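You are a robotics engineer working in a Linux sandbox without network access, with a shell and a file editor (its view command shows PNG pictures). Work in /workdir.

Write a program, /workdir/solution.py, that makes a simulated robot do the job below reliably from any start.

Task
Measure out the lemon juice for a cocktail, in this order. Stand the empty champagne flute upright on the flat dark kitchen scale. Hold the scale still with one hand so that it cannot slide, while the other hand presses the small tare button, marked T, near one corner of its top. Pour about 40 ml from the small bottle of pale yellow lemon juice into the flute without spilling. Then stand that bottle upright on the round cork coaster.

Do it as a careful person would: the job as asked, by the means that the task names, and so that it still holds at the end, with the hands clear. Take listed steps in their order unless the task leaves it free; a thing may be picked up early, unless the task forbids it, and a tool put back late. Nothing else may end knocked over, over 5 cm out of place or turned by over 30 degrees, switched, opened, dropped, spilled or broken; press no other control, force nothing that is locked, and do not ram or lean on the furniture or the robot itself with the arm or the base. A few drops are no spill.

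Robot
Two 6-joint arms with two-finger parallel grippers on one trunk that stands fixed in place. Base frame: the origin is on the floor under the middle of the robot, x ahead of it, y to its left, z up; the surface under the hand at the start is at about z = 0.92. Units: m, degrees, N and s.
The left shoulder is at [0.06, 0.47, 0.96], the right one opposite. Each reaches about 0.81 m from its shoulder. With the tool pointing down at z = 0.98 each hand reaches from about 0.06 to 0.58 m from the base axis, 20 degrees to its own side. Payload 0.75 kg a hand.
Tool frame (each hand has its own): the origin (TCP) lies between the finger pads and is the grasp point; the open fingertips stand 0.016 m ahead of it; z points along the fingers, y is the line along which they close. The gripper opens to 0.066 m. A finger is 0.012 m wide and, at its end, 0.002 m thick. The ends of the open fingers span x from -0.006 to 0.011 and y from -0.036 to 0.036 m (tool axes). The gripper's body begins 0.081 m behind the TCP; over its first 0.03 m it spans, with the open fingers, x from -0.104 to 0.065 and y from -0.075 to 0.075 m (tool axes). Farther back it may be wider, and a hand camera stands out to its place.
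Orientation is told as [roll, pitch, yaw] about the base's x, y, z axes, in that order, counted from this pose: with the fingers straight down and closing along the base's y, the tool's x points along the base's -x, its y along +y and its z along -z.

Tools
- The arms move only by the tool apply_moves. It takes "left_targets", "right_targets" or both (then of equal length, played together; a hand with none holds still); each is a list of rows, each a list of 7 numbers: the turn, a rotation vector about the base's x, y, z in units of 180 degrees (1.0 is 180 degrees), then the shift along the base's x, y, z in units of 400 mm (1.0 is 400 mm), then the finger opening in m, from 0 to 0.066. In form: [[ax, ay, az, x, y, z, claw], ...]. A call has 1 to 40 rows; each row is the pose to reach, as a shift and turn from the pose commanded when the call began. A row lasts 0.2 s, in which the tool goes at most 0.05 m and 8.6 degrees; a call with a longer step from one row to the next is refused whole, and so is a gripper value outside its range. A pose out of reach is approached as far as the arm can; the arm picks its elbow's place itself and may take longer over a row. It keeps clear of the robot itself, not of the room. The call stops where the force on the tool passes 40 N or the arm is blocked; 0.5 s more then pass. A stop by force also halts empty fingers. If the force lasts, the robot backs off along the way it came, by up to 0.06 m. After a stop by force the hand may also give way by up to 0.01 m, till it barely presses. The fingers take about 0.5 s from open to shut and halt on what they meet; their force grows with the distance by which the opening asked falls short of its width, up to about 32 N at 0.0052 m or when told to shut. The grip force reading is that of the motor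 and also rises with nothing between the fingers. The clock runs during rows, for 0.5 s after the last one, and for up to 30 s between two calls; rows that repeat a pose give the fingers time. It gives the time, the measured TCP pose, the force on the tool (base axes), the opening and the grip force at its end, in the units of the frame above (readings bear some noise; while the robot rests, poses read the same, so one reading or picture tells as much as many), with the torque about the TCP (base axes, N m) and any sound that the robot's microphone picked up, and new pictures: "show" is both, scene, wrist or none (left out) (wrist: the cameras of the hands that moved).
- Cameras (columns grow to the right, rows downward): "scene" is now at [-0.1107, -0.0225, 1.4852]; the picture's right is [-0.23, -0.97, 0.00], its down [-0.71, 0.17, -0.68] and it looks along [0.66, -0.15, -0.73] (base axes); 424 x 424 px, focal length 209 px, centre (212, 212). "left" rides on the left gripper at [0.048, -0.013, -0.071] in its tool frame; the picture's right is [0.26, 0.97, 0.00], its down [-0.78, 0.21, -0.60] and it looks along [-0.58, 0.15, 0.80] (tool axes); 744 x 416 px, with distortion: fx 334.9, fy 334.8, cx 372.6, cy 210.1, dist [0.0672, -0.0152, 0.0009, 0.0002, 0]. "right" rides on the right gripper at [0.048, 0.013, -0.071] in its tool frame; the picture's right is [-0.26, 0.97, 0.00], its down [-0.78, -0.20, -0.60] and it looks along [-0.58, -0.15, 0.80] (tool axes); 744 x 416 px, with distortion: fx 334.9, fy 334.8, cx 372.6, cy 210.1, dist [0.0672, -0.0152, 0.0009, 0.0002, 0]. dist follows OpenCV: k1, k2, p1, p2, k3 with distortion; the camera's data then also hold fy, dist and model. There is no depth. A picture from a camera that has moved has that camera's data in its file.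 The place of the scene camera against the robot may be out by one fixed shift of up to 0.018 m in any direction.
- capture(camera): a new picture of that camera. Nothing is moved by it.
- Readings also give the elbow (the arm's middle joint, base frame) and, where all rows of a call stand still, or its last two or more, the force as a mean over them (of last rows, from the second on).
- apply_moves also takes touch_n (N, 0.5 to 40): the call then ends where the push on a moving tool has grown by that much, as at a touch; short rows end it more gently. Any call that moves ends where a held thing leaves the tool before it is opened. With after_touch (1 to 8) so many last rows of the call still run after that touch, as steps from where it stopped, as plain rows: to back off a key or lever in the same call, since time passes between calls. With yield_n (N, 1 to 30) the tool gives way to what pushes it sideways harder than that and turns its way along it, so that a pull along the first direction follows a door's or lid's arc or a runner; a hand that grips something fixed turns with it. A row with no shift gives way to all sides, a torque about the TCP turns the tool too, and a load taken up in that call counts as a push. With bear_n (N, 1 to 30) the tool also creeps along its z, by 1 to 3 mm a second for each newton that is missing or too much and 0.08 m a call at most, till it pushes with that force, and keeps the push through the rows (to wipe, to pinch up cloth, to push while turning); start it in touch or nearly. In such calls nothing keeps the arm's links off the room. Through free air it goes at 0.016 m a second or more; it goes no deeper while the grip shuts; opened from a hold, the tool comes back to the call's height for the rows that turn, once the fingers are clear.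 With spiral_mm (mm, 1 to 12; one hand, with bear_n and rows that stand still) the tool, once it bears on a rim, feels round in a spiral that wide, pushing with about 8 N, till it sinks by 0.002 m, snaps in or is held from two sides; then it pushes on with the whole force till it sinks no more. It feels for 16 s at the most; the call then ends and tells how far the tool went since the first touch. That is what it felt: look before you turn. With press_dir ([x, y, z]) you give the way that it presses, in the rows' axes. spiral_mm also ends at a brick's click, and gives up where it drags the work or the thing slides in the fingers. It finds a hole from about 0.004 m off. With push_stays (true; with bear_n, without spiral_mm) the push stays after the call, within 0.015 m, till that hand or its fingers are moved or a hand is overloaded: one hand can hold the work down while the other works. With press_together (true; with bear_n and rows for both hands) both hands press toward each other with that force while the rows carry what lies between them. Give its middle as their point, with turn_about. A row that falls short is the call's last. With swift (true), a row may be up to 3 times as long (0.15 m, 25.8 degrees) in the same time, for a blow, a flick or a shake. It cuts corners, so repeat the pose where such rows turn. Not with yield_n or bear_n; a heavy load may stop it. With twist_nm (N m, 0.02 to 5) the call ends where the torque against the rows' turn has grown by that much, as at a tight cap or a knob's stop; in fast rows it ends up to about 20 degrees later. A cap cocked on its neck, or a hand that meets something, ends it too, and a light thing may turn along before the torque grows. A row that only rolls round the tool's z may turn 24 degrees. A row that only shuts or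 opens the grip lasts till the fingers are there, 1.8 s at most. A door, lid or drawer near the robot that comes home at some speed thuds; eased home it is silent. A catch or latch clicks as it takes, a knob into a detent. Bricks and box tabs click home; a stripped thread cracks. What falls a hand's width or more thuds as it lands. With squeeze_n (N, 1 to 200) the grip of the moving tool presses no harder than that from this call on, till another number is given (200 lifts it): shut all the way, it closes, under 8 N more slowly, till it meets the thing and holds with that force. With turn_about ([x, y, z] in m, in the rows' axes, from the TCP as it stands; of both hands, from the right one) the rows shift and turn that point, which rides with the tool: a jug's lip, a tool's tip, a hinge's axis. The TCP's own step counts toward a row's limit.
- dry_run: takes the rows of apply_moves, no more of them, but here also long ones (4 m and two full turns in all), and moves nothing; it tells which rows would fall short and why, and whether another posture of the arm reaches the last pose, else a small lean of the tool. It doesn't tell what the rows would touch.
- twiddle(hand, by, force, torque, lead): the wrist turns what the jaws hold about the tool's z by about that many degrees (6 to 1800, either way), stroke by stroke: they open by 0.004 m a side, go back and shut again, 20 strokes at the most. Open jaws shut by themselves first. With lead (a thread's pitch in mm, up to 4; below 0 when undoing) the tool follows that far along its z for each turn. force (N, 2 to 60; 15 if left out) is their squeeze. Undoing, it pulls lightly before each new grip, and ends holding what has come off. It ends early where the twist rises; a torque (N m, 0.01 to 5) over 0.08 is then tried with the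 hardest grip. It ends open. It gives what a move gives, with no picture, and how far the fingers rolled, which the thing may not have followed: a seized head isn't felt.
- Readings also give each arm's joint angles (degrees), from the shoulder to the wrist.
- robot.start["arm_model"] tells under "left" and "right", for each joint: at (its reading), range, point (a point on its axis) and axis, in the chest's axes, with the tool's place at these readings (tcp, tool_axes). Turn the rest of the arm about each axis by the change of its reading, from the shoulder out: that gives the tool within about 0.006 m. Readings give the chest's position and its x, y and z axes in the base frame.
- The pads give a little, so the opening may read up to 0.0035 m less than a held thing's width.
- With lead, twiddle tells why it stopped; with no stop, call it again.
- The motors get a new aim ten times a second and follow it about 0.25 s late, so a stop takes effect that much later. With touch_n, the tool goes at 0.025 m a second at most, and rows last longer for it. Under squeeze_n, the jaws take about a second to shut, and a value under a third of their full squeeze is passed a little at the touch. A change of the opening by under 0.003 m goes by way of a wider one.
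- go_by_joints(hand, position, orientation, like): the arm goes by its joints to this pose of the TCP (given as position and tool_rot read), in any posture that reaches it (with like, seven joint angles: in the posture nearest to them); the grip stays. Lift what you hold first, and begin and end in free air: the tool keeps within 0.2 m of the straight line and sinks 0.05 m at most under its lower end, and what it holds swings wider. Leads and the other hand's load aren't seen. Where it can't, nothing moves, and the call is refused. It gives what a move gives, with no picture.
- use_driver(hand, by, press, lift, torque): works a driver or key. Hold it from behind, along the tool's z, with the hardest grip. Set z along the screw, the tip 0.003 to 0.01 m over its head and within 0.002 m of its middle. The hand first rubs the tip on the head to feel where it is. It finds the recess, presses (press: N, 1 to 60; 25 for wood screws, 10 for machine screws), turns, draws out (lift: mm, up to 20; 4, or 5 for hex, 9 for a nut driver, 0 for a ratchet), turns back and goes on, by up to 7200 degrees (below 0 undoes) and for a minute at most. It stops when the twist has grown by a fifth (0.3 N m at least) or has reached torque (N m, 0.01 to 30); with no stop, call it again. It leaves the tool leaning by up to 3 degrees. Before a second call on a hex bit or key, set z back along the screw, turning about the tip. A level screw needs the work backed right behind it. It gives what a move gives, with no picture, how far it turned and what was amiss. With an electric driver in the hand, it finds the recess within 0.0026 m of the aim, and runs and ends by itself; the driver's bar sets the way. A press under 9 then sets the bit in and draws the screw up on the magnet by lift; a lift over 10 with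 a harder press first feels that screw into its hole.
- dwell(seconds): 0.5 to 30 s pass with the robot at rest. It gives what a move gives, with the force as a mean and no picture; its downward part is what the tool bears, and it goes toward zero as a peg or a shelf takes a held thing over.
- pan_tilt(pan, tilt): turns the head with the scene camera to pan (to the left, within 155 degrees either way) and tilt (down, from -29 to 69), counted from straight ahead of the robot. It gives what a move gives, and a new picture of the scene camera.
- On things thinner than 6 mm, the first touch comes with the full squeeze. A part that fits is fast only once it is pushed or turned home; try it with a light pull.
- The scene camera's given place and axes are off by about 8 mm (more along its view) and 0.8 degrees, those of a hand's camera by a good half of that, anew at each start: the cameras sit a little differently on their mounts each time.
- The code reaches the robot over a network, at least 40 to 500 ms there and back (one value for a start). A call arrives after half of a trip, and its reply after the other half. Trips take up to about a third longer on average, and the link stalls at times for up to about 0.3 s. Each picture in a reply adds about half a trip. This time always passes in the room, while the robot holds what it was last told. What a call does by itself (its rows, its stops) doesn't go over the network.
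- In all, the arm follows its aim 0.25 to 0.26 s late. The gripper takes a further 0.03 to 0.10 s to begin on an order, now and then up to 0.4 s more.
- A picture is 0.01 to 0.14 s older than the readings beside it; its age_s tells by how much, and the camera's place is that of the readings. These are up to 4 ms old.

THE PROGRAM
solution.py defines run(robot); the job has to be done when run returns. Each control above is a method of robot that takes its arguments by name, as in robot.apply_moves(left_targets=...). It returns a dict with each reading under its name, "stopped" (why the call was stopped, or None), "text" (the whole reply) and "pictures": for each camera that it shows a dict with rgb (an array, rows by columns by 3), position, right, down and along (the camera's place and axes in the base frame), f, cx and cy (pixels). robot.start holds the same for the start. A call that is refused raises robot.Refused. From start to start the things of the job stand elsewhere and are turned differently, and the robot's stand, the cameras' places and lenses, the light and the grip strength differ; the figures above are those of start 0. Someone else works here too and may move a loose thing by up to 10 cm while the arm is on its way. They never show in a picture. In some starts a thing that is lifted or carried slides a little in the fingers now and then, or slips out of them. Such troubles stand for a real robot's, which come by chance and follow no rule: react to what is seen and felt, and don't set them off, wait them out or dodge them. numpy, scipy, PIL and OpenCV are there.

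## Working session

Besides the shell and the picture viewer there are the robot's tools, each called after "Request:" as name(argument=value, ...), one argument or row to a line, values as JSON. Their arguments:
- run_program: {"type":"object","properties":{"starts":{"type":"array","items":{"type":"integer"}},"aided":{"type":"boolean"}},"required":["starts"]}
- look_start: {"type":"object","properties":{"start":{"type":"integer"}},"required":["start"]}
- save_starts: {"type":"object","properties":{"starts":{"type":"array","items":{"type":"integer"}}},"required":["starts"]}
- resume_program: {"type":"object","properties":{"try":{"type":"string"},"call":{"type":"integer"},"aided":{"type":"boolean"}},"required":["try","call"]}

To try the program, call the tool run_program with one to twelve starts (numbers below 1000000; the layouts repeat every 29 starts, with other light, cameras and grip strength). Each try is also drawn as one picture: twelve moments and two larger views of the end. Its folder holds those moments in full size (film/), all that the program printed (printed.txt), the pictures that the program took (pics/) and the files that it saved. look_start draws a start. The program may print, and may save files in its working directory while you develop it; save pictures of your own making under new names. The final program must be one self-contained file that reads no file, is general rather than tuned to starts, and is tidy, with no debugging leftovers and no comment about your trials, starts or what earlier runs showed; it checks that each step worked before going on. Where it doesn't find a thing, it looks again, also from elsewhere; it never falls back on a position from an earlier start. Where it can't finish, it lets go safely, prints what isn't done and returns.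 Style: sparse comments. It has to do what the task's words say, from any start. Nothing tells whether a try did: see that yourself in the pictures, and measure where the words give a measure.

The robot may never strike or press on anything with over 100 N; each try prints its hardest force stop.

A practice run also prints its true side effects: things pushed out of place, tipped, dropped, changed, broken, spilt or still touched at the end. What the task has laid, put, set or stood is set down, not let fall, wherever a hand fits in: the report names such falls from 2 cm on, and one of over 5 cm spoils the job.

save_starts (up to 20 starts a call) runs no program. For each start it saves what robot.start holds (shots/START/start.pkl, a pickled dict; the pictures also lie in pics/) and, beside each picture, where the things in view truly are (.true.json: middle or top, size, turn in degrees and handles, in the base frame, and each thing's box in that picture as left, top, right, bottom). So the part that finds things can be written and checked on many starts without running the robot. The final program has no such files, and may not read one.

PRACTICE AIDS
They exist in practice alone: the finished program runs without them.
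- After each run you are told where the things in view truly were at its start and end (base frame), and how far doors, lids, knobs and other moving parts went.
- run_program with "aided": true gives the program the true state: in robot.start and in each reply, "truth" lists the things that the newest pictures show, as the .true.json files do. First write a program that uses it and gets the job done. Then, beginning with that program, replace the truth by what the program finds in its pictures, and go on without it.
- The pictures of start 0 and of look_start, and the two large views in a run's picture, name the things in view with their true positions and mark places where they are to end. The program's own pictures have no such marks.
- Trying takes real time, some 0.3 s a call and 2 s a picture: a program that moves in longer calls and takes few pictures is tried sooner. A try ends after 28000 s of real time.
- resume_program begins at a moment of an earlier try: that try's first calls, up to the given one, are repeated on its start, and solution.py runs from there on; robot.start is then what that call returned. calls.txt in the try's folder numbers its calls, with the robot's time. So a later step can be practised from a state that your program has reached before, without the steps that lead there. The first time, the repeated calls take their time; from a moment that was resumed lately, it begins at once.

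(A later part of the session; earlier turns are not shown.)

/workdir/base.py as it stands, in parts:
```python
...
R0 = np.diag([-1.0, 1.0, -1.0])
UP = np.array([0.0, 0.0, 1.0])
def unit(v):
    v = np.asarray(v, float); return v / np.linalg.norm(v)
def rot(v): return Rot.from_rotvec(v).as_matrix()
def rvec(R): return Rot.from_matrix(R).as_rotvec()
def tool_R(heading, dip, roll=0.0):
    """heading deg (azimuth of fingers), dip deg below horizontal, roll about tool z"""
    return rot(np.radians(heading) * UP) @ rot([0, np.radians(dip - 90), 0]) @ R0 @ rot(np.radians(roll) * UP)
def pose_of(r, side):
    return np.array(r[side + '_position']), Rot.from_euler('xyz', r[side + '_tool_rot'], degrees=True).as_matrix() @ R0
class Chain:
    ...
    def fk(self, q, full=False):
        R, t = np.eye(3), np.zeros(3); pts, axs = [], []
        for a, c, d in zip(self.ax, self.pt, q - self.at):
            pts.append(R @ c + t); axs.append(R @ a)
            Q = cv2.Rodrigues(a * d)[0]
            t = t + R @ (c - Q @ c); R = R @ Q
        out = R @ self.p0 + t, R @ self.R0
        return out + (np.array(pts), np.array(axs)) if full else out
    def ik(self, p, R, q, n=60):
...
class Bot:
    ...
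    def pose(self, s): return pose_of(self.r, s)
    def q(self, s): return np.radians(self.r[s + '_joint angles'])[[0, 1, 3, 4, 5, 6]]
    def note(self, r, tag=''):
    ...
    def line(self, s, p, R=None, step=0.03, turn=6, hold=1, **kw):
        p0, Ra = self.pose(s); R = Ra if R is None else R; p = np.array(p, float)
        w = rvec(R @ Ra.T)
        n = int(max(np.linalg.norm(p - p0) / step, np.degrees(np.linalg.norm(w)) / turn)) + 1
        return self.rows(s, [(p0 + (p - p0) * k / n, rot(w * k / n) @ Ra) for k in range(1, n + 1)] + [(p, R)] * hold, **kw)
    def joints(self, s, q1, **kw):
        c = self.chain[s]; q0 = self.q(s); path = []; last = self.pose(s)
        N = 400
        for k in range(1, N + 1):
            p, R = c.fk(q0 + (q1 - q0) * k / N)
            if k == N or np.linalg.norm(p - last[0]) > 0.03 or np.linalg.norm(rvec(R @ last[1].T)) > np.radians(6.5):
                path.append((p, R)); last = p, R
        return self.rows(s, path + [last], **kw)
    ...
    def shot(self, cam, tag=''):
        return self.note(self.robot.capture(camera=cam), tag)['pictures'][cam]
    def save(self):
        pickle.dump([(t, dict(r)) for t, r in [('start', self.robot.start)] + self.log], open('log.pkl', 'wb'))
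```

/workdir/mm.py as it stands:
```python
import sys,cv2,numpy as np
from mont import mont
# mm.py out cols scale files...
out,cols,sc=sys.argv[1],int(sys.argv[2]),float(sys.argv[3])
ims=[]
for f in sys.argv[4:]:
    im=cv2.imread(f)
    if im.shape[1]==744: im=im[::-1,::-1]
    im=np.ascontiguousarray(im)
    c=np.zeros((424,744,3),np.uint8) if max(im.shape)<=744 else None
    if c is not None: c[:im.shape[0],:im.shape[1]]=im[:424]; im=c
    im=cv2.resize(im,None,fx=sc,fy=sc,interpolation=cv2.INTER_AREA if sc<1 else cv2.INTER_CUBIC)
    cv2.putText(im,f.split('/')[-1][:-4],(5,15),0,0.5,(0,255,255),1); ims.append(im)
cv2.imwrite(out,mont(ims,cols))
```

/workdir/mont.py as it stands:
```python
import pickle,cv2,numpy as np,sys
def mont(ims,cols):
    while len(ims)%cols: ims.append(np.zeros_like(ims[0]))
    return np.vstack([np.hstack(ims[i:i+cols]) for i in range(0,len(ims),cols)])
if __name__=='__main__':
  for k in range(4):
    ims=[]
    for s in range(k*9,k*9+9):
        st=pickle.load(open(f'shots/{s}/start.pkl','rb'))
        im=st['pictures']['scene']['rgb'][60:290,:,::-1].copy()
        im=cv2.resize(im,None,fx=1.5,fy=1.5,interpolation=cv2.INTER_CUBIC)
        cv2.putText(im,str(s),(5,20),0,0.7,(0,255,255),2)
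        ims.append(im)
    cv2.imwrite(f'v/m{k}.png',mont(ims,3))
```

```bash
cd /workdir; cat runs/004_start4/printed.txt; cat runs/004_start12/printed.txt; ls -la --time-style=full-iso runs/004_start4/pics | tail -n 4;  ls -la --time-style=full-iso runs/004_start4/pics | head -n 6; ls -la runs/004_start4/.link
```

```text
right 1 [ 36.  33.  25.   1. 112. -73.] [-0.5 -0.3  1.4  0.8 -0.4  0.4]
right 2 [ 46.   1.  82.  -4.  82. -38.] [ 0.4  2.  -1.  -0.4  0.9 -0.3]
right 3 [ 46.  20.  40.   4. 117. -19.] [ 0.6 -1.4 -0.2 -1.4 -0.2  0.1]
right 4 [ 43.   5.  73.  -1.  88. -48.] [ 0.2  2.2 -0.5  0.4  0.5  0.4]
right 5 [ 52.  18.  44.   1. 117.  -9.] [ 0.4 -1.  -1.1 -1.7  1.  -0.8]
right 6 [54. 19. 53.  0. 99. -1.] [ 0.2 -0.2 -0.4 -0.3  0.3  0.3]
right 7 [71. 21. 52. -9. 97. 45.] [ 0.1 -0.   0.3  0.1 -0.4  0.1]
right 8 [62. 18. 59. -4. 95. 12.] [ 0.1  2.2  0.2 -0.1 -0.   0.3]
right 1 [ 45.   8.  72.  -4.  85. -38.] [-0.4 -0.5  1.3  0.5 -0.1  0.2]
right 2 [ 43.  13.  62.  -1.  91. -48.] [-0.   0.1 -0.2  0.2 -0.5 -0.3]
right 3 [ 53.  31.  33.   0. 107.  -2.] [ 0.2  1.8 -3.4 -0.7  2.  -0.3]
right 4 [ 68.  33.  33.  -9. 105.  42.] [ 0.3  0.5 -1.2 -0.4  1.2 -0.2]
right 5 [ 60.  28.  43.  -4. 101.  11.] [ 0.   2.3 -0.2  0.3 -0.3  0.3]
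-rw-r--r-- 1 agent agent    277 1970-01-01 00:00:00.000000000 +0000 009_right.json
-rw-r--r-- 1 agent agent 404694 1970-01-01 00:00:00.000000000 +0000 009_right.png
-rw-r--r-- 1 agent agent    277 1970-01-01 00:00:00.000000000 +0000 010_right.json
-rw-r--r-- 1 agent agent 388609 1970-01-01 00:00:00.000000000 +0000 010_right.png
total 4168
drwxr-xr-x 2 agent agent   4096 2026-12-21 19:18:18.904105596 +0000 .
drwxr-xr-x 4 agent agent   4096 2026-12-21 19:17:46.576623548 +0000 ..
-rw-r--r-- 1 agent agent    274 1970-01-01 00:00:00.000000000 +0000 000_left.json
-rw-r--r-- 1 agent agent 380176 1970-01-01 00:00:00.000000000 +0000 000_left.png
-rw-r--r-- 1 agent agent    278 1970-01-01 00:00:00.000000000 +0000 000_right.json
total 88
drwxr-xr-x 2 agent agent 4096 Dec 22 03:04 .
drwxr-xr-x 4 agent agent 4096 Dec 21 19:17 ..
-rw-r--r-- 1 agent agent 4354 Jan  1  1970 answer0
-rw-r--r-- 1 agent agent 3800 Jan  1  1970 answer1
-rw-r--r-- 1 agent agent 3325 Jan  1  1970 answer2
-rw-r--r-- 1 agent agent 3047 Jan  1  1970 answer3
-rw-r--r-- 1 agent agent 3346 Jan  1  1970 answer4
-rw-r--r-- 1 agent agent 3047 Jan  1  1970 answer5
-rw-r--r-- 1 agent agent 3753 Jan  1  1970 answer6
-rw-r--r-- 1 agent agent 3041 Jan  1  1970 answer7
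-rw-r--r-- 1 agent agent 3769 Jan  1  1970 answer8
-rw-r--r-- 1 agent agent 2559 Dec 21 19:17 call1
-rw-r--r-- 1 agent agent  928 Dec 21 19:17 call2
-rw-r--r-- 1 agent agent  788 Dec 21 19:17 call3
-rw-r--r-- 1 agent agent  920 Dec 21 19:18 call4
-rw-r--r-- 1 agent agent  912 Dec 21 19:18 call5
-rw-r--r-- 1 agent agent  646 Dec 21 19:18 call6
-rw-r--r-- 1 agent agent  939 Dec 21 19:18 call7
-rw-r--r-- 1 agent agent  792 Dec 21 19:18 call8
-rw-r--r-- 1 agent agent    4 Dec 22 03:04 end
-rw-r--r-- 1 agent agent    5 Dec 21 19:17 pid
-rw-r--r-- 1 agent agent    0 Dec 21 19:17 up
```

```bash
cd /workdir; cat > t2.py <<'E'
from base import *
st=pickle.load(open('shots/4/start.pkl','rb')); c=Chain(st,'right')
print(c.fk(np.radians([62.1,20.2,59.2,-4,95,12]))[0], c.fk(np.radians([60,30.3,42.8,-4,101,11]))[0])
E
python3 t2.py
cat > dog.py <<'E'

def _watchdog(seconds):
    import threading, os, sys, time
    def bark():
        time.sleep(seconds); print('WATCHDOG', flush=True); os._exit(3)
    threading.Thread(target=bark, daemon=True).start()
    import signal
    try:
        def h(*a): raise SystemExit('watchdog')
        signal.signal(signal.SIGALRM, h); signal.alarm(max(1, seconds - 20))
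    except Exception as e: print('no alarm', e)
E
cat > mock.py <<'E'
import pickle,json,copy,sys,importlib.util,numpy as np
from base import *
class Mock:
    class Refused(Exception): pass
    def __init__(s,n):
        s.start=pickle.load(open(f'shots/{n}/start.pkl','rb')); s.start['truth']=json.load(open(f'shots/{n}/pics/000_scene.true.json'))['things']
        s.c={k:Chain(s.start,k) for k in('left','right')}; s.q={k:s.c[k].at.copy() for k in s.c}; s.t=0; s.w={k:.066 for k in s.c}; s.n=0; s.pics=0
    def reply(s,cams=()):
        r=dict(s.start); r['t']=s.t; r['pictures']={k:s.start['pictures'][k] for k in cams}; s.n+=1; s.pics+=len(cams)
        for k in s.c:
            p,R=s.c[k].fk(s.q[k]); r[k+'_position']=list(p); r[k+'_tool_rot']=list(Rot.from_matrix(R@R0.T).as_euler('xyz',degrees=True))
            r[k+'_joint angles']=list(np.insert(np.degrees(s.q[k]),2,0)); r[k+'_width']=s.w[k]
        return r
    def apply_moves(s,left_targets=None,right_targets=None,show=None,**kw):
        cams=[]
        for k,rows in(('left',left_targets),('right',right_targets)):
            if rows is None: continue
            assert 1<=len(rows)<=40
            p0,Ra=s.c[k].fk(s.q[k]); lp,lR=p0,Ra
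            for r in rows:
                p=p0+0.4*np.array(r[3:6]); R=rot(np.pi*np.array(r[:3]))@Ra
                if np.linalg.norm(p-lp)>0.05 or np.degrees(np.linalg.norm(rvec(R@lR.T)))>8.6: print('STEP TOO LONG')
                s.q[k],e=s.c[k].ik(p,R,s.q[k]); lp,lR=p,R; s.w[k]=r[6]
                if e>3e-3: print('short',k,e)
            n=len(rows)
            if show in('wrist','both'): cams.append(k)
        if show in('scene','both'): cams.append('scene')
        s.t+=0.2*n+0.6
        return s.reply(cams)
    def capture(s,camera): return s.reply([camera])
    def dwell(s,seconds): s.t+=seconds; return s.reply()
    def pan_tilt(s,pan,tilt): return s.reply(['scene'])
if __name__=='__main__':
    import solution,os
    for n in sys.argv[1:]:
        m=Mock(int(n)); solution.run(m); print('mock done',m.t,m.n,m.pics)
E
cat > ex2.py <<'E'
CAM = {'left': (np.array([0.048,-0.013,-0.071]), unit([-0.58,0.15,0.80])), 'right': (np.array([0.048,0.013,-0.071]), unit([-0.58,-0.15,0.80]))}
def view(s, P, d, R):
    c, a = CAM[s]; return np.array(P) - R @ (c + d * a), R
def run(robot):
    _watchdog(500)
    b = Bot(robot)
    T = {x['name']: x for x in robot.start['truth']}
    sc = np.array(T['kitchen scale']['centre'])
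    rng = np.random.default_rng(1)
    for s, sy in (('right', -0.47), ('left', 0.47)):
        c = b.chain[s]
        h0 = np.degrees(np.arctan2(sc[1] - sy, sc[0] - 0.06)); n = 0
        for _ in range(1500):
            if n >= 22: break
            R = tool_R(h0 + rng.uniform(-45, 45), rng.uniform(45, 110), rng.uniform(-70, 70))
            if n >= 16: R = tool_R(h0 + rng.uniform(-25, 25), rng.uniform(5, 50), rng.uniform(130, 170))
            p, R = view(s, sc + rng.uniform(-0.02, 0.02, 3), rng.uniform(0.26, 0.42), R)
            if p[2] < 1.11 or p[0] < 0.15: continue
            q, e = c.ik(p, R, c.at, 25)
            if e > 1e-3 or abs(q[4]) < 0.3 or abs(q[3]) > 1.5: continue
            q0 = b.q(s)
            if min(c.fk(q0 + (q - q0) * k / 20)[0][2] for k in range(2, 21)) < 1.075: continue
            if n == 10: b.grip[s] = 0.0
            if n == 13: b.grip[s] = 0.066
            b.joints(s, q, show='wrist'); n += 1
            print(s, n, np.degrees(q).round(), np.degrees(b.q(s) - q).round(1))
        b.line(s, b.pose(s)[0] + [-0.03, 0, 0.06])
        b.joints(s, c.at)
    b.save()
E
cat base.py dog.py ex2.py > solution.py; time timeout 100 python3 mock.py 4 12 | grep -v '^[lr][ei]'
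```

```text
[ 0.29391217 -0.05788466  1.07777355] [ 0.32690756 -0.03507143  1.07788722]
short right 0.010165798702597543
short right 0.01741653736156772
short right 0.01741653736156678
mock done 133.0 50 46
mock done 119.6 49 45
real	0m18.946s
user	0m19.045s
sys	0m0.109s
```

Request:
run_program(
  starts=[4,12,7],
  aided=true,
)

```text
start 4: the program ran to its end; ended at 161 s after 50 calls; force stops 0; side effects: none; picture: runs/005_start4/film.png
truly, at the start (base frame, m): champagne flute middle [0.524, 0.321, 0.991], turned 58.0 degrees; kitchen scale pan top [0.483, 0.036, 0.938], turned -73.0 degrees; kitchen scale middle [0.466, 0.031, 0.929], turned -73.0 degrees; lemon juice bottle middle [0.406, -0.281, 0.979], turned -30.0 degrees; coaster middle [0.561, -0.25, 0.923], turned -133.0 degrees; gin stopper middle [0.565, 0.495, 0.932], turned -90.0 degrees; bar spoon middle [0.545, -0.61, 0.924], turned -88.0 degrees; dial middle [0.585, 0.65, 0.968], turned to 0.0 degrees (shut 0.0, open 355.0); kitchen timer middle [0.585, 0.65, 0.937], turned -90.0 degrees
truly, at the end (base frame, m): champagne flute middle [0.524, 0.321, 0.991], turned 58.0 degrees; kitchen scale pan top [0.483, 0.036, 0.938], turned -73.0 degrees; kitchen scale middle [0.466, 0.031, 0.929], turned -73.0 degrees; lemon juice bottle middle [0.406, -0.281, 0.979], turned -30.0 degrees; coaster middle [0.561, -0.25, 0.923], turned -133.0 degrees; gin stopper middle [0.565, 0.495, 0.932], turned -90.0 degrees; bar spoon middle [0.545, -0.61, 0.924], turned -88.0 degrees; dial middle [0.585, 0.65, 0.968], turned to 0.0 degrees (shut 0.0, open 355.0); kitchen timer middle [0.585, 0.65, 0.937], turned -90.0 degrees
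truly, parts that move: dial turns from 0 (shut) to 355 (open) degrees: 0 at the start, 0 to 0 on the way, 0 at the end; kitchen scale tare button slides from 0 (shut) to 2 (open) mm: -0 at the start, -0 to -0 on the way, -0 at the end
-0.6]
right 10 [61. -1. 79.  6. 82. 34.] [ 0.4  2.2 -1.1 -0.7  1.4  0.1]
right 11 [ 62.  38.  22.  -5. 117.  13.] [-0.6 -4.6  6.2  1.2 -3.4 -0. ]
right 12 [73.  2. 78. -6. 80. 53.] [ 0.2  1.9 -0.5 -0.4  0.6 -0.2]
right 13 [57.  1. 76.  6. 87. 16.] [-0.4  0.2  0.3  1.2  0.2  0.3]
right 14 [ 38.  33.  29.   3. 117. -54.] [ -1.2   7.2 -15.6   3.5   6.6   1.2]
right 15 [ 63.  22.  46.   0. 103.  36.] [-0.1  0.5  1.4  1.2  1.  -0.3]
right 16 [46. -0. 81. 14. 86. -0.] [-0.8  0.3 -1.7  1.5  1.7  0.2]
right 17 [ 29.  -3. 104.  77.  46.  63.] [ 0.7 -0.2 -1.  -6.2 -0.7  6. ]
right 18 [ 50.  15.  54.  -0.  61. 169.] [ 0.6 -0.5 -1.1 -1.7  0.8 -0. ]
right 19 [ 39.  11.  76.  38.  44. 121.] [ 0.3  2.  -0.3 -0.5  0.5  0.8]
right 20 [ 70. -28. 134.  65. -24.  89.] [ 0.6 -1.4 -1.   2.5 -0.  -4.3]
right 21 [ 52.   6.  70.   3.  47. 150.] [-0.  -1.3  1.4 -0.1 -1.   0.2]
right 22 [ 47.  38.  25.  18.  77. 140.] [ 0.2  1.1 -1.2 -0.6  0.8  0.8]
left 1 [ 53.  34.  26.  -0. 119.  12.] [-0.2  0.1  1.1 -0.  -0.9 -0.1]
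left 2 [ 49.  20.  47.  -1. 110.  -8.] [ 0.2  1.8 -0.7  0.2  0.5  0.2]
left 3 [ 71.  24.  47. -10.  90.  88.] [ 1.2  1.  -4.2 -2.9  4.7 -0. ]
left 4 [47. -9. 92. 13. 78. 10.] [-0.7  1.3 -0.5  1.4  0.7 -0. ]
left 5 [ 57.  11.  57.   4. 105.  32.] [ 0.1 -1.3  0.3 -0.3 -0.1 -0.7]
left 6 [ 32.   1.  73.   5.  94. -56.] [-0.1  2.3 -1.3  0.6  0.9  0.7]
left 7 [ 46.  24.  39.   1. 118. -26.] [ 0.4 -1.5  0.9 -0.7 -0.4 -0.4]
left 8 [ 60.  20.  51.  -3. 105.  26.] [ 0.4  2.5 -1.3 -0.7  1.1 -0.3]
left 9 [ 30.  29.  38.   5. 104. -88.] [-1.1  3.3 -8.2  2.6  6.9  1.2]
left 10 [ 52.  20.  47.   2. 110.   7.] [ 0.3  2.8 -2.3 -1.   1.8 -0.6]
left 11 [ 59.  21.  41.   2. 111.  44.] [ 1.   1.  -1.  -1.9  1.1  0.1]
left 12 [66. 12. 60. -4. 95. 59.] [ 0.3 -0.4 -0.5 -0.5  0.3  0.2]
left 13 [55. 14. 60.  2. 98. 32.] [-0.1 -2.5  0.9  0.8 -0.9  0.6]
left 14 [ 34.  -6.  83.   9.  94. -28.] [-0.   2.  -0.4 -0.3  0.5 -0.1]
left 15 [ 51.  21.  46.  -0. 114.   0.] [ 0.2 -1.5  1.3 -0.6 -0.6 -0.6]
left 16 [ 61.  -7.  87. -12.  89.   5.] [ 0.2  1.8 -1.1  0.1  0.7  0.3]
left 17 [ 30.  20.  57.  27.  62. 161.] [-0.1  1.7 -4.5 -1.4  6.   2. ]
left 18 [ 33.   7.  84.  28.  44. 156.] [-0.3  2.1 -0.9  0.2 -0.  -0.1]
left 19 [  33.  -11.   86.   -6.   60. -128.] [ 1.9  0.7 -2.5 -3.   2.7  1.9]
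left 20 [ 23. -28. 126.  78.  21. 112.] [-2.  -0.1 -0.5  1.1  3.4 -1.3]
left 21 [ 35.  19.  61.  22.  61. 162.] [ 0.1 -1.3  1.9  0.1 -1.   0.3]
left 22 [ 26.  16.  64.  41.  62. 140.] [ 0.1  2.2 -0.7 -0.2 -0.   0.4]

start 12: the program ran to its end; ended at 139 s after 49 calls; force stops 0; side effects: none; picture: runs/005_start12/film.png
truly, at the start (base frame, m): champagne flute middle [0.638, 0.266, 0.991], turned -5.0 degrees; kitchen scale pan top [0.519, 0.05, 0.938], turned -90.0 degrees; kitchen scale middle [0.501, 0.05, 0.929], turned -90.0 degrees; lemon juice bottle middle [0.439, -0.093, 0.979], turned 24.0 degrees; coaster middle [0.654, -0.21, 0.923], turned 138.0 degrees; gin stopper middle [0.665, 0.495, 0.932], turned -90.0 degrees
truly, at the end (base frame, m): champagne flute middle [0.638, 0.266, 0.991], turned -5.0 degrees; kitchen scale pan top [0.519, 0.05, 0.938], turned -90.0 degrees; kitchen scale middle [0.501, 0.05, 0.929], turned -90.0 degrees; kitchen scale tare button middle [0.415, -0.005, 0.939], slid to -0.0 (shut 0.0, open 0.002); lemon juice bottle middle [0.439, -0.093, 0.979], turned 24.0 degrees; coaster middle [0.654, -0.21, 0.923], turned 138.0 degrees; gin stopper middle [0.665, 0.495, 0.932], turned -90.0 degrees
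truly, parts that move: kitchen scale tare button slides from 0 (shut) to 2 (open) mm: -0 at the start, -0 to -0 on the way, -0 at the end
.  7. 72. 13. 88.  1.] [ 0.2  2.5 -1.2  0.2  0.7  0.6]
right 11 [ 65.  23.  47.  -9. 101.  25.] [ 0.3 -2.6  1.9 -0.6 -1.  -0.8]
right 12 [ 60.  22.  42.  -8. 110.   1.] [ 0.  -0.4  0.5  0.2 -0.4  0.4]
right 13 [ 57.   9.  66. -11.  96. -10.] [-0.   2.1 -0.5  0.4  0.5  0.2]
right 14 [ 27.  27.  38.   8.  99. -92.] [-1.6  1.4 -4.9  2.7  4.1 -0.1]
right 15 [55. 14. 53.  4. 99. 12.] [ 0.1  3.4 -3.1 -0.8  2.1 -0.2]
right 16 [72. 17. 58. -9. 82. 64.] [ 1.4 -0.2 -0.1 -2.5  0.9  1.2]
right 17 [ 48.  27.  35.  14.  69. 143.] [ 0.7  1.7 -5.1 -2.7  3.8  2. ]
right 18 [ 65.  13.  74. -24.  42. 160.] [-0.3  1.8 -0.1  0.7  0.  -0.3]
right 19 [ 47.  -4.  95.  32.  25. 113.] [-0.5  0.1 -1.4  0.7  1.4  0.3]
right 20 [41. -5. 97. 58. 36. 76.] [-0.3 -0.1  0.2  1.7 -0.1 -0.7]
right 21 [ 56.   6.  76.  11.  45. 117.] [ 0.1 -2.   1.   0.1 -0.2 -0.9]
right 22 [26.  5. 84. 62. 50. 97.] [ 0.2 -0.2 -0.8 -1.  -0.1  1.3]
left 1 [ 48.  38.  21.  -4. 125. -10.] [-0.1 -0.4  1.6  0.3 -1.4  0.5]
left 2 [ 25.  15.  50.   7. 109. -61.] [ 0.   1.7 -0.7  0.1  0.8 -0.2]
left 3 [ 76.  17.  55. -18.  90.  87.] [ 0.9  2.8 -6.5 -1.3  7.  -1. ]
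left 4 [ 55.  16.  54.  -2. 106.  26.] [-0.1  2.1 -1.4  0.8  0.3  0.5]
left 5 [ 36.   6.  74.  -4.  87. -55.] [-1.6  1.6 -2.9  2.6  3.3 -1.6]
left 6 [ 43.   1.  73.   1.  98. -12.] [ 0.8  0.7 -1.1 -2.   1.1  0.3]
left 7 [ 35.  29.  28.  -0. 125. -44.] [-0.3 -2.3  2.1  1.3 -0.8  0.6]
left 8 [ 16.  13.  58.  13. 101. -78.] [-0.2  2.1 -0.9  0.6  0.6  0.2]
left 9 [ 50.   8.  58.   1. 107.   2.] [ 1.4  2.2 -2.9 -2.3  2.6 -0.2]
left 10 [ 36.  17.  54.   1. 104. -39.] [-0.9 -1.5 -0.3  1.6  1.   0. ]
left 11 [ 48.   1.  69.   3. 103.   4.] [-0.   1.6 -0.6 -0.6  0.1 -0.6]
left 12 [ 62.  20.  50.  -5. 106.  44.] [ 0.5 -1.   0.4 -1.1  0.2  0.1]
left 13 [ 33.   6.  59.   3. 109. -32.] [ 0.   1.6 -0.6  0.7  0.2  0.8]
left 14 [58. 13. 55.  1. 98. 48.] [ 1.2 -0.7 -0.2 -1.7  1.7  0.5]
left 15 [ 52.  27.  40.   3. 107.  37.] [ 0.3  0.1 -0.6 -0.1 -0.1  0.5]
left 16 [ 57.  22.  41.   3. 107.  43.] [-0.7  2.9 -1.3  0.1  0.9 -0.9]
left 17 [  38.   11.   64.  -10.   66. -133.] [ 0.2  4.5 -9.   0.6 10.2 -0.8]
left 18 [  26.   -6.   96.    7.   39. -144.] [-0.6 -0.4 -0.6  1.1  0.9 -1. ]
left 19 [  42.  -24.  113.  -29.   35. -105.] [ 0.2 -0.1 -0.9 -1.   0.5  0.5]
left 20 [  32.    4.   68.   -5.   66. -141.] [ 0.1 -1.1  1.5  0.3 -1.  -0.1]
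left 21 [  7.   6.  95.  73.  52. 128.] [-0.2  0.  -0.4 -0.1  0.5  0.4]
left 22 [ 14.  -5. 102.  73.  48. 110.] [-0.5  1.7 -0.3  0.2  0.7  0.2]

start 7: the program ran to its end; ended at 153 s after 51 calls; force stops 0; side effects: none; picture: runs/005_start7/film.png
truly, at the start (base frame, m): champagne flute middle [0.66, 0.198, 0.991], turned -48.0 degrees; kitchen scale pan top [0.474, 0.076, 0.938], turned -57.0 degrees; kitchen scale middle [0.459, 0.066, 0.929], turned -57.0 degrees; lemon juice bottle middle [0.367, -0.231, 0.979], turned 166.0 degrees; coaster middle [0.573, -0.278, 0.923], turned 45.0 degrees; gin stopper middle [0.615, 0.495, 0.932], turned -90.0 degrees; bar spoon middle [0.595, -0.61, 0.924], turned -88.0 degrees; dial middle [0.635, 0.65, 0.968], turned to 0.0 degrees (shut 0.0, open 355.0); kitchen timer middle [0.635, 0.65, 0.937], turned -90.0 degrees
truly, at the end (base frame, m): champagne flute middle [0.66, 0.198, 0.991], turned -48.0 degrees; kitchen scale pan top [0.474, 0.076, 0.938], turned -57.0 degrees; kitchen scale middle [0.459, 0.066, 0.929], turned -57.0 degrees; kitchen scale tare button middle [0.417, -0.027, 0.939], slid to -0.0 (shut 0.0, open 0.002); lemon juice bottle middle [0.367, -0.231, 0.979], turned 166.0 degrees; coaster middle [0.573, -0.278, 0.923], turned 45.0 degrees; gin stopper middle [0.615, 0.495, 0.932], turned -90.0 degrees; bar spoon middle [0.595, -0.61, 0.924], turned -88.0 degrees; dial middle [0.635, 0.65, 0.968], turned to 0.0 degrees (shut 0.0, open 355.0)
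truly, parts that move: dial turns from 0 (shut) to 355 (open) degrees: 0 at the start, 0 to 0 on the way, 0 at the end; kitchen scale tare button slides from 0 (shut) to 2 (open) mm: -0 at the start, -0 to -0 on the way, -0 at the end
right 10 [74.  7. 72. -6. 82. 52.] [ 0.4 -0.  -0.3 -0.6  0.4  0. ]
right 11 [59.  6. 70.  6. 89. 16.] [-0.7  0.4 -0.2  1.1  0.5 -0. ]
right 12 [ 65.  31.  32.   0. 109.  35.] [ 0.2 -2.3  1.5 -0.5 -0.9 -0.5]
right 13 [49.  4. 75. 13. 87.  0.] [ 0.5  2.1 -0.8 -0.3  0.1  0.8]
right 14 [ 32.  35.  28.   7. 103. -95.] [-1.2  3.5 -8.3  2.8  6.5  0. ]
right 15 [69. 19. 52. -9. 99. 26.] [ 0.2  3.9 -4.  -0.8  3.2 -1. ]
right 16 [ 42.  37.  24.   2. 113. -63.] [ -0.1   4.3 -11.4   2.6   7.4   4.9]
right 17 [ 47.  11.  62.  29.  57. 116.] [-0.3  2.7 -1.6 -0.7  2.   0.1]
right 18 [ 56.  12.  80.  17.  36. 116.] [ 0.2 -0.8  0.9  0.4  0.4 -0.2]
right 19 [ 53.  21.  68.  11.  37. 143.] [ 0.5 -2.2  1.  -2.  -0.4  1.3]
right 20 [ 58.   3.  87.   5.  32. 127.] [-0.3  2.3 -1.4  0.7  0.7 -0.2]
right 21 [ 50.  24.  50.  19.  58. 129.] [ 0.2 -2.6  2.7 -0.6 -1.7 -0.1]
right 22 [ 66.  19.  62. -23.  47. 169.] [-0.3  2.6 -1.4  0.7  0.4 -1. ]
left 1 [ 47.  23.  38.   2. 123.  -5.] [-0.2 -0.1  0.3  0.1 -0.6  0. ]
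left 2 [ 27.   6.  71.   9.  96. -62.] [ 0.1  1.7 -0.   0.2  0.6  0.1]
left 3 [ 51. -10.  82.   3.  96.  14.] [ 2.   1.2 -2.6 -2.6  2.3  1.2]
left 4 [ 54.  25.  42.  -1. 115.  25.] [-0.2 -1.3  1.1 -0.2 -0.6 -0.1]
left 5 [ 47.   8.  59.   0. 113. -16.] [-0.   1.4  0.4  0.1 -0.1  0.4]
left 6 [ 53. -18.  95.  11.  78.  38.] [ 1.7 -0.1 -1.1 -2.8  1.4  2. ]
left 7 [61.  7. 69. -7. 98. 26.] [-0.3 -2.   1.4  1.1 -0.6 -0.1]
left 8 [ 54.   3.  66.  -0. 108.   6.] [ 0.4  2.2 -0.6 -0.3  0.1  0.3]
left 9 [ 48.  22.  41.   1. 123.  -2.] [-0.7 -1.3 -0.2  0.5 -0.1 -0.3]
left 10 [ 42.  -4.  73.  -6. 103. -35.] [-0.1  1.9 -1.1  0.6  0.9 -0.2]
left 11 [ 39.  -7.  83.   3.  96. -27.] [ 0.  -0.1 -0.4 -0.7  0.5 -0.1]
left 12 [ 38.  15.  43.  -0. 121. -36.] [ 0.  -2.2  2.3  0.9 -1.4  0.6]
left 13 [ 42.   2.  68.  -5. 102. -37.] [-0.4  1.7 -0.5  0.1  0.1 -0.2]
left 14 [ 49.  15.  57.  -0. 108.   0.] [ 0.6 -2.   1.  -1.6  0.  -0.2]
left 15 [66. -9. 95. -4. 64. 65.] [ 0.4  2.1 -1.  -0.5  0.9  0.9]
left 16 [ 43. -27. 106.  10.  82.   1.] [-1.1  0.5 -1.5  2.1  1.  -0.4]
left 17 [ 55. -13. 110. -46.  41. -97.] [-0.8 -1.1 -0.8  3.7  1.5 -4.2]
left 18 [ 24.  -0.  94.  43.  45. 149.] [ 0.3  0.1  0.9  0.3 -0.  -1.2]
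left 19 [  34.  -10.   94.   -4.   51. -126.] [ 0.2  2.  -1.3 -1.2  0.9  1.5]
left 20 [  2. -10. 116.  77.  49. 124.] [-1.2  0.6 -0.3  1.   2.5 -0.8]
left 21 [ 18.  -4. 100.  62.  50. 116.] [-0.3 -1.5  0.5  0.5  0.3  0.2]
left 22 [ 31.  13.  75.  33.  54. 146.] [ 0.2 -0.2  0.4  0.2 -0.2 -0.9]
```

```bash
cd /workdir; ls runs
```

```text
003_start0
004_start12
004_start4
005_start12
005_start4
005_start7
```

```bash
cd /workdir; P=runs/005_start7/pics; ls $P | grep png | sed -n '1,200p' | tr '\n' ' ' | cut -c1-300; python3 mm.py v/a.png 3 0.66 $P/003_right.png $P/008_right.png $P/013_right.png $P/020_right.png $P/023_right.png $P/028_left.png $P/037_left.png $P/044_left.png $P/046_left.png
```

```text
000_left.png 000_right.png 000_scene.png 001_right.png 002_right.png 004_right.png 005_right.png 006_right.png 008_right.png 009_right.png 010_right.png 012_right.png 013_right.png 015_right.png 016_right.png 017_right.png 019_right.png 020_right.png 022_right.png 023_right.png 025_right.png 026_rig[ WARN:0@0.019] global loadsave.cpp:275 findDecoder imread_('runs/005_start7/pics/003_right.png'): can't open/read file: check file path/integrity
Traceback (most recent call last):
  File "/workdir/mm.py", line 8, in <module>
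    if im.shape[1]==744: im=im[::-1,::-1]
       ^^^^^^^^
AttributeError: 'NoneType' object has no attribute 'shape'
```

View /workdir/v/a.png

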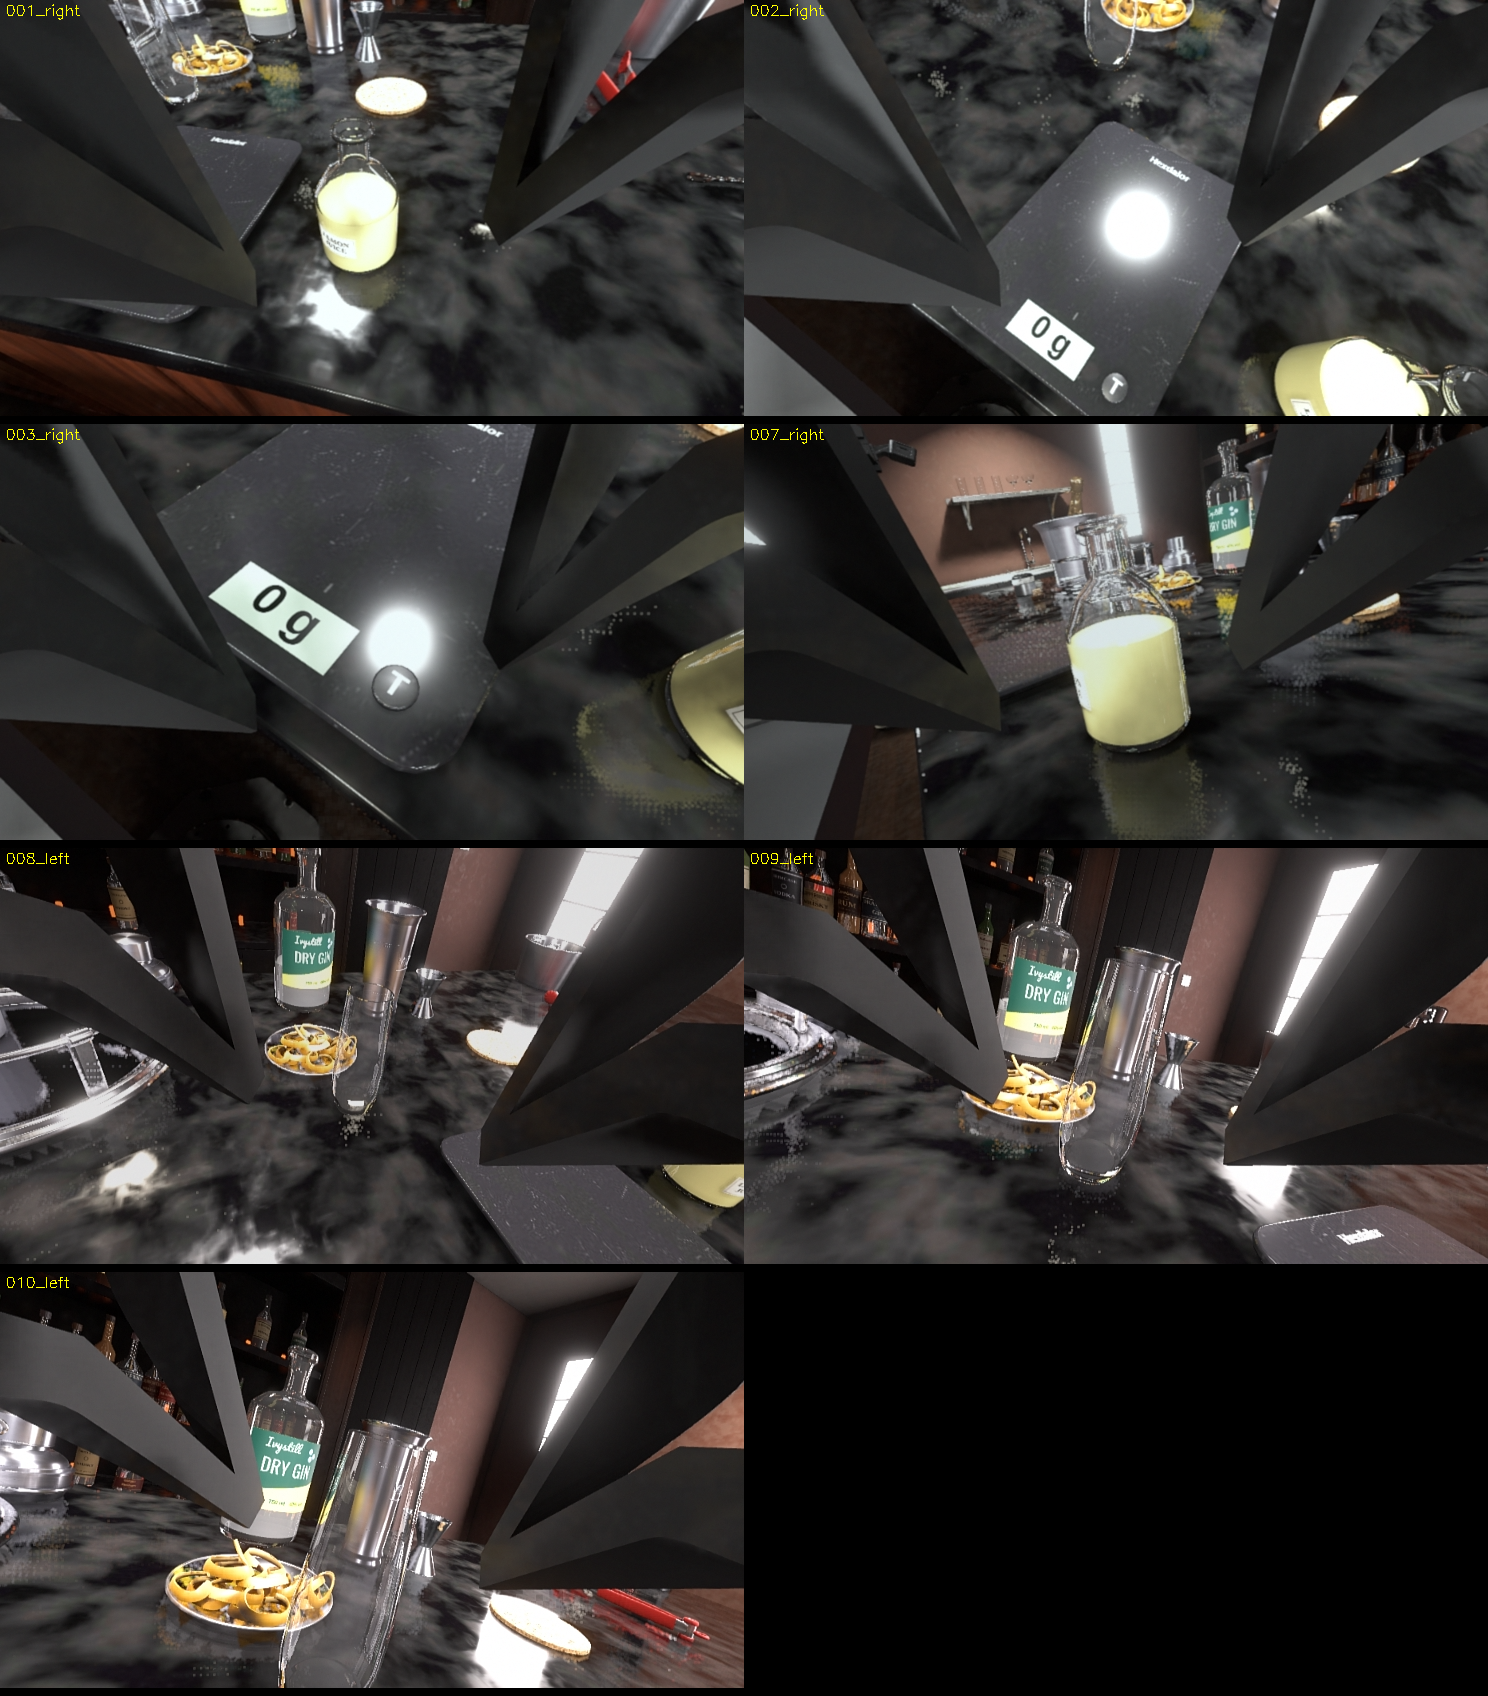

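```bash
cd /workdir; cat > util.py <<'E'
import pickle,cv2,numpy as np
from mont import mont
def load(run):
    return pickle.load(open(f'runs/{run}/log.pkl','rb'))
def pics(run,cam=None):
    out=[]
    for i,(tag,r) in enumerate(load(run)):
        for k,p in r.get('pictures',{}).items():
            if cam is None or k==cam: out.append((i,tag,k,p,r))
    return out
def show(ims,out='v/a.png',cols=3,sc=0.6,labels=None,flip=True):
    o=[]
    H=max(i.shape[0] for i in ims); W=max(i.shape[1] for i in ims)
    for n,im in enumerate(ims):
        if im.ndim==2: im=np.dstack([im]*3)
        im=np.clip(im,0,255).astype(np.uint8)[:,:,::-1]
        if flip and im.shape[1]==744: im=im[::-1,::-1]
        c=np.zeros((H,W,3),np.uint8); c[:im.shape[0],:im.shape[1]]=im
        c=cv2.resize(c,None,fx=sc,fy=sc,interpolation=cv2.INTER_AREA if sc<1 else cv2.INTER_CUBIC)
        cv2.putText(c,str(labels[n] if labels else n),(4,14),0,0.45,(0,255,255),1); o.append(c)
    cv2.imwrite(out,mont(o,cols))
E
python3 -c "
from util import *
P=pics('005_start7'); print(len(P))
idx=[4,8,14,20,24,28,36,42,45]
show([P[i][3]['rgb'] for i in idx],labels=idx)"
```

```text
50
```

View /workdir/v/a.png

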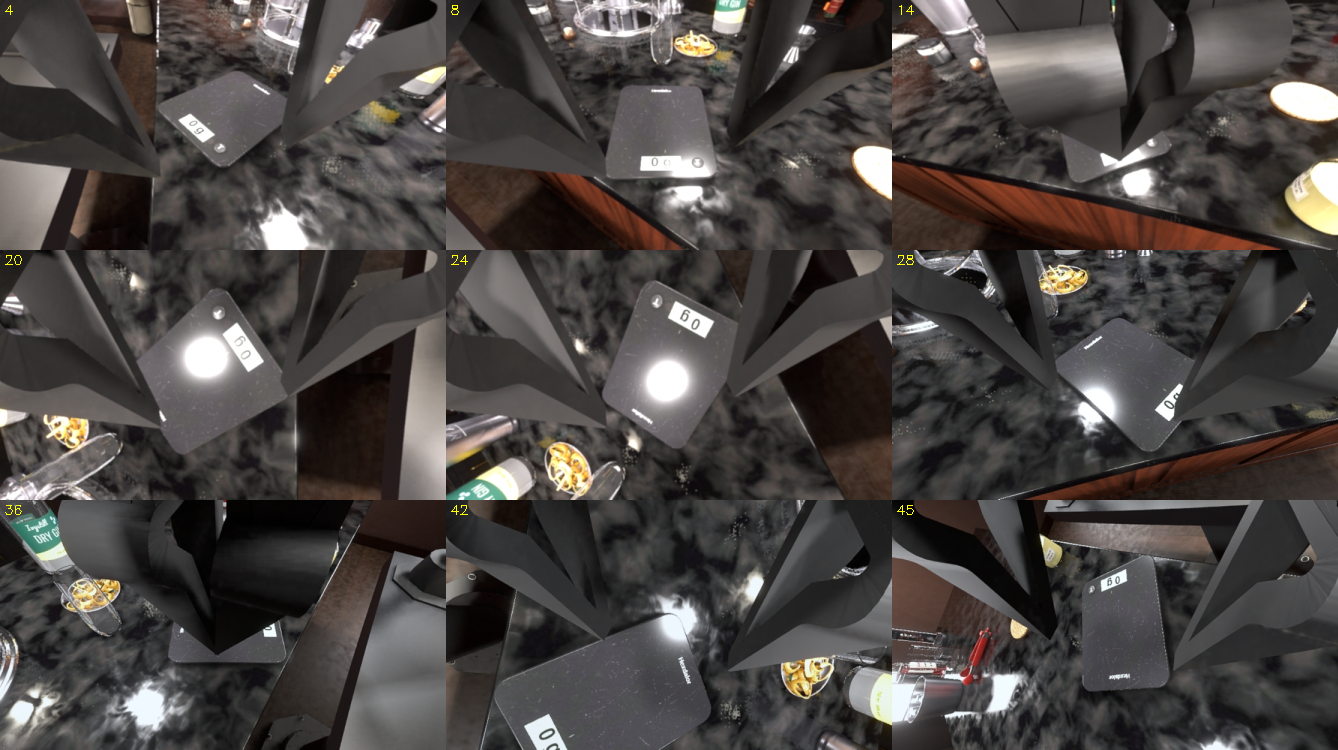

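```bash
cd /workdir; cat > vis0.py <<'E'
from base import *
from scipy import ndimage as ndi
class View:
    def __init__(s,p):
        s.rgb=p['rgb']; s.h,s.w=s.rgb.shape[:2]
        s.f=np.array([p['f'],p.get('fy',p['f'])]); s.c=np.array([p['cx'],p['cy']]); s.k=np.array(p.get('dist',np.zeros(5)))
        s.R=Rot.from_matrix(np.array([p['right'],p['down'],p['along']]).T).as_matrix(); s.C=np.array(p['position'],float)
        g=s.rgb.astype(np.float32).mean(2); s.gray=g
        l=cv2.GaussianBlur(np.log(g+15),(0,0),0.8)
        s.gx=cv2.Sobel(l,cv2.CV_32F,1,0)/8; s.gy=cv2.Sobel(l,cv2.CV_32F,0,1)/8
    def pix(s,X):
        z=np.maximum(X[...,2],1e-3); x=X[...,0]/z; y=X[...,1]/z; r2=np.minimum(x*x+y*y,2.5); k=s.k
        d=1+k[0]*r2+k[1]*r2*r2
        return np.stack([(x*d+2*k[2]*x*y+k[3]*(r2+2*x*x))*s.f[0]+s.c[0],(y*d+k[2]*(r2+2*y*y)+2*k[3]*x*y)*s.f[1]+s.c[1]],-1)
    def proj(s,P,R=None,C=None):
        return s.pix((P-(s.C if C is None else C))@(s.R if R is None else R))
def samp(im,uv):
    sh=uv.shape[:-1]; m=uv.reshape(-1,2).astype(np.float32); n=len(m); W=4096; pad=(-n)%W
    m=np.vstack([m,np.zeros((pad,2),np.float32)]).reshape(-1,W,2)
    o=cv2.remap(im,m,None,cv2.INTER_LINEAR,borderMode=cv2.BORDER_CONSTANT)
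    return o.reshape((-1,)+im.shape[2:])[:n].reshape(sh+im.shape[2:])
def rrect(cx,cy,w,h,r,step):
    P=[];T=[]
    for k in range(4):
        a=k*np.pi/2; n=np.array([np.cos(a),np.sin(a)]); t=np.array([-n[1],n[0]])
        d,L=(w/2,h/2-r) if k%2==0 else (h/2,w/2-r)
        m=max(2,int(2*L/step))
        for x in (np.arange(m)+.5)/m*2*L-L: P.append(n*d+t*x); T.append(t)
        m=int(r*np.pi/2/step)
        for b in (np.arange(m)+.5)/max(m,1)*np.pi/2:
            P.append(n*(d-r)+t*L+r*(n*np.cos(b)+t*np.sin(b))); T.append(t*np.cos(b)-n*np.sin(b))
    return np.array(P)+[cx,cy],np.array(T)
E
cat > t3.py <<'E'
from vis0 import *; from util import *
from scipy.optimize import least_squares
PP=pics('005_start7'); ctr=np.array([0.459,0.066,0.938]); Rs=rot(np.radians(-57)*UP)
P,T=rrect(0,0,.17,.22,.016,.004); P=np.c_[P,0*P[:,0]]@Rs.T+ctr; T=np.c_[T,0*T[:,0]]@Rs.T
out=[]
for i in [24,20,8,4]:
    v=View(PP[i][3]); best=(-1,)
    for a in np.arange(-6,6.1,1.5):
      for b in np.arange(-6,6.1,.3):
        for c in np.arange(-6,6.1,.3):
            R=v.R@cv2.Rodrigues(np.radians([b,c,a]))[0]; uv=v.proj(P[::3],R); t=v.proj(P[::3]+1e-3*T[::3],R)-uv; t/=np.linalg.norm(t,axis=1)[:,None]
            ii=np.clip(uv.round().astype(int),0,[743,415])
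            sc=np.minimum(abs(v.gx[ii[:,1],ii[:,0]]*t[:,1]-v.gy[ii[:,1],ii[:,0]]*t[:,0]),.1).mean()
            if sc>best[0]: best=(sc,R,(a,b,c))
    R,C=best[1],v.C
    for w in (8,5,3,2,2):
        uv=v.proj(P,R,C); t=v.proj(P+1e-3*T,R,C)-uv; t/=np.linalg.norm(t,axis=1)[:,None]; n=np.c_[t[:,1],-t[:,0]]
        o=np.arange(-w,w+.1,.25); S=uv[:,None]+o[None,:,None]*n[:,None]
        g=abs(samp(v.gx,S)*n[:,:1]+samp(v.gy,S)*n[:,1:]); d=o[g.argmax(1)]; tgt=uv+d[:,None]*n; wt=np.minimum(g.max(1)/.05,1)
        f=lambda x:wt*((v.proj(P,R@rot(x[:3]),C+x[3:])-tgt)*n).sum(1)
        x=least_squares(f,np.zeros(6),loss='cauchy',f_scale=.5).x; R,C=R@rot(x[:3]),C+x[3:]
    print(i,best[0],best[2],np.degrees(rvec(R@v.R.T)).round(1),((C-v.C)*1000).round(1))
    u,w=np.meshgrid(np.arange(-100,100,.5),np.arange(125,-125,-.5)); G=np.dstack([u,w,0*u])/1000@Rs.T+ctr
    im=samp(v.rgb,v.proj(G,R,C)).copy()
    for p in rrect(0,0,.17,.22,.016,.008)[0]: cv2.circle(im,(int(p[0]*2000+200),int(250-p[1]*2000)),1,(255,0,0))
    out.append(im)
    g=im.mean(2); m=(g[380:470,110:290]>170); ys,xs=np.nonzero(m)
    print('display',np.percentile(xs,[.2,99.8])/2+55-100,125-190-np.percentile(ys,[.2,99.8])/2)
    m=(g[20:80,130:270]>150); ys,xs=np.nonzero(m)
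    if len(xs):print('logo',np.percentile(xs,[.2,99.8])/2+65-100,125-10-np.percentile(ys,[.2,99.8])/2)
show(out,cols=4,sc=0.9)
E
time timeout 300 python3 t3.py
```

```text
24 0.08056785410186823 (np.float64(0.0), np.float64(-1.2000000000000028), np.float64(0.29999999999999627)) [-1.1  0.9 -1. ] [2.3 0.8 2.1]
display [-30.5  31. ] [-73.5 -98. ]
logo [-21.5    21.042] [96.  86.5]
20 0.06642085607623253 (np.float64(0.0), np.float64(-1.2000000000000028), np.float64(-0.6000000000000032)) [-2.6 -0.3 -0.3] [-5.6  7.2 -0.1]
display [-31.   34.5] [-65. -98.]
logo [-22.  -4.] [97.  88.5]
8 0.07192980937885612 (np.float64(0.0), np.float64(0.5999999999999961), np.float64(-1.8000000000000025)) [-0.9  0.6 -1.2] [ 0.1 -4.4  6.2]
display [-30.   44.5] [ -69.5 -109.5]
logo [-22.  21.] [97.5 86. ]
4 0.07579636737385652 (np.float64(0.0), np.float64(1.1999999999999957), np.float64(-0.6000000000000032)) [-0.6  0.5 -1.1] [-0.3 -4.1  1.5]
display [-31.5  30.5] [-72. -98.]
logo [-23.5  19.5] [96.5 85.5]
real	0m14.252s
user	0m14.149s
sys	0m0.148s
```

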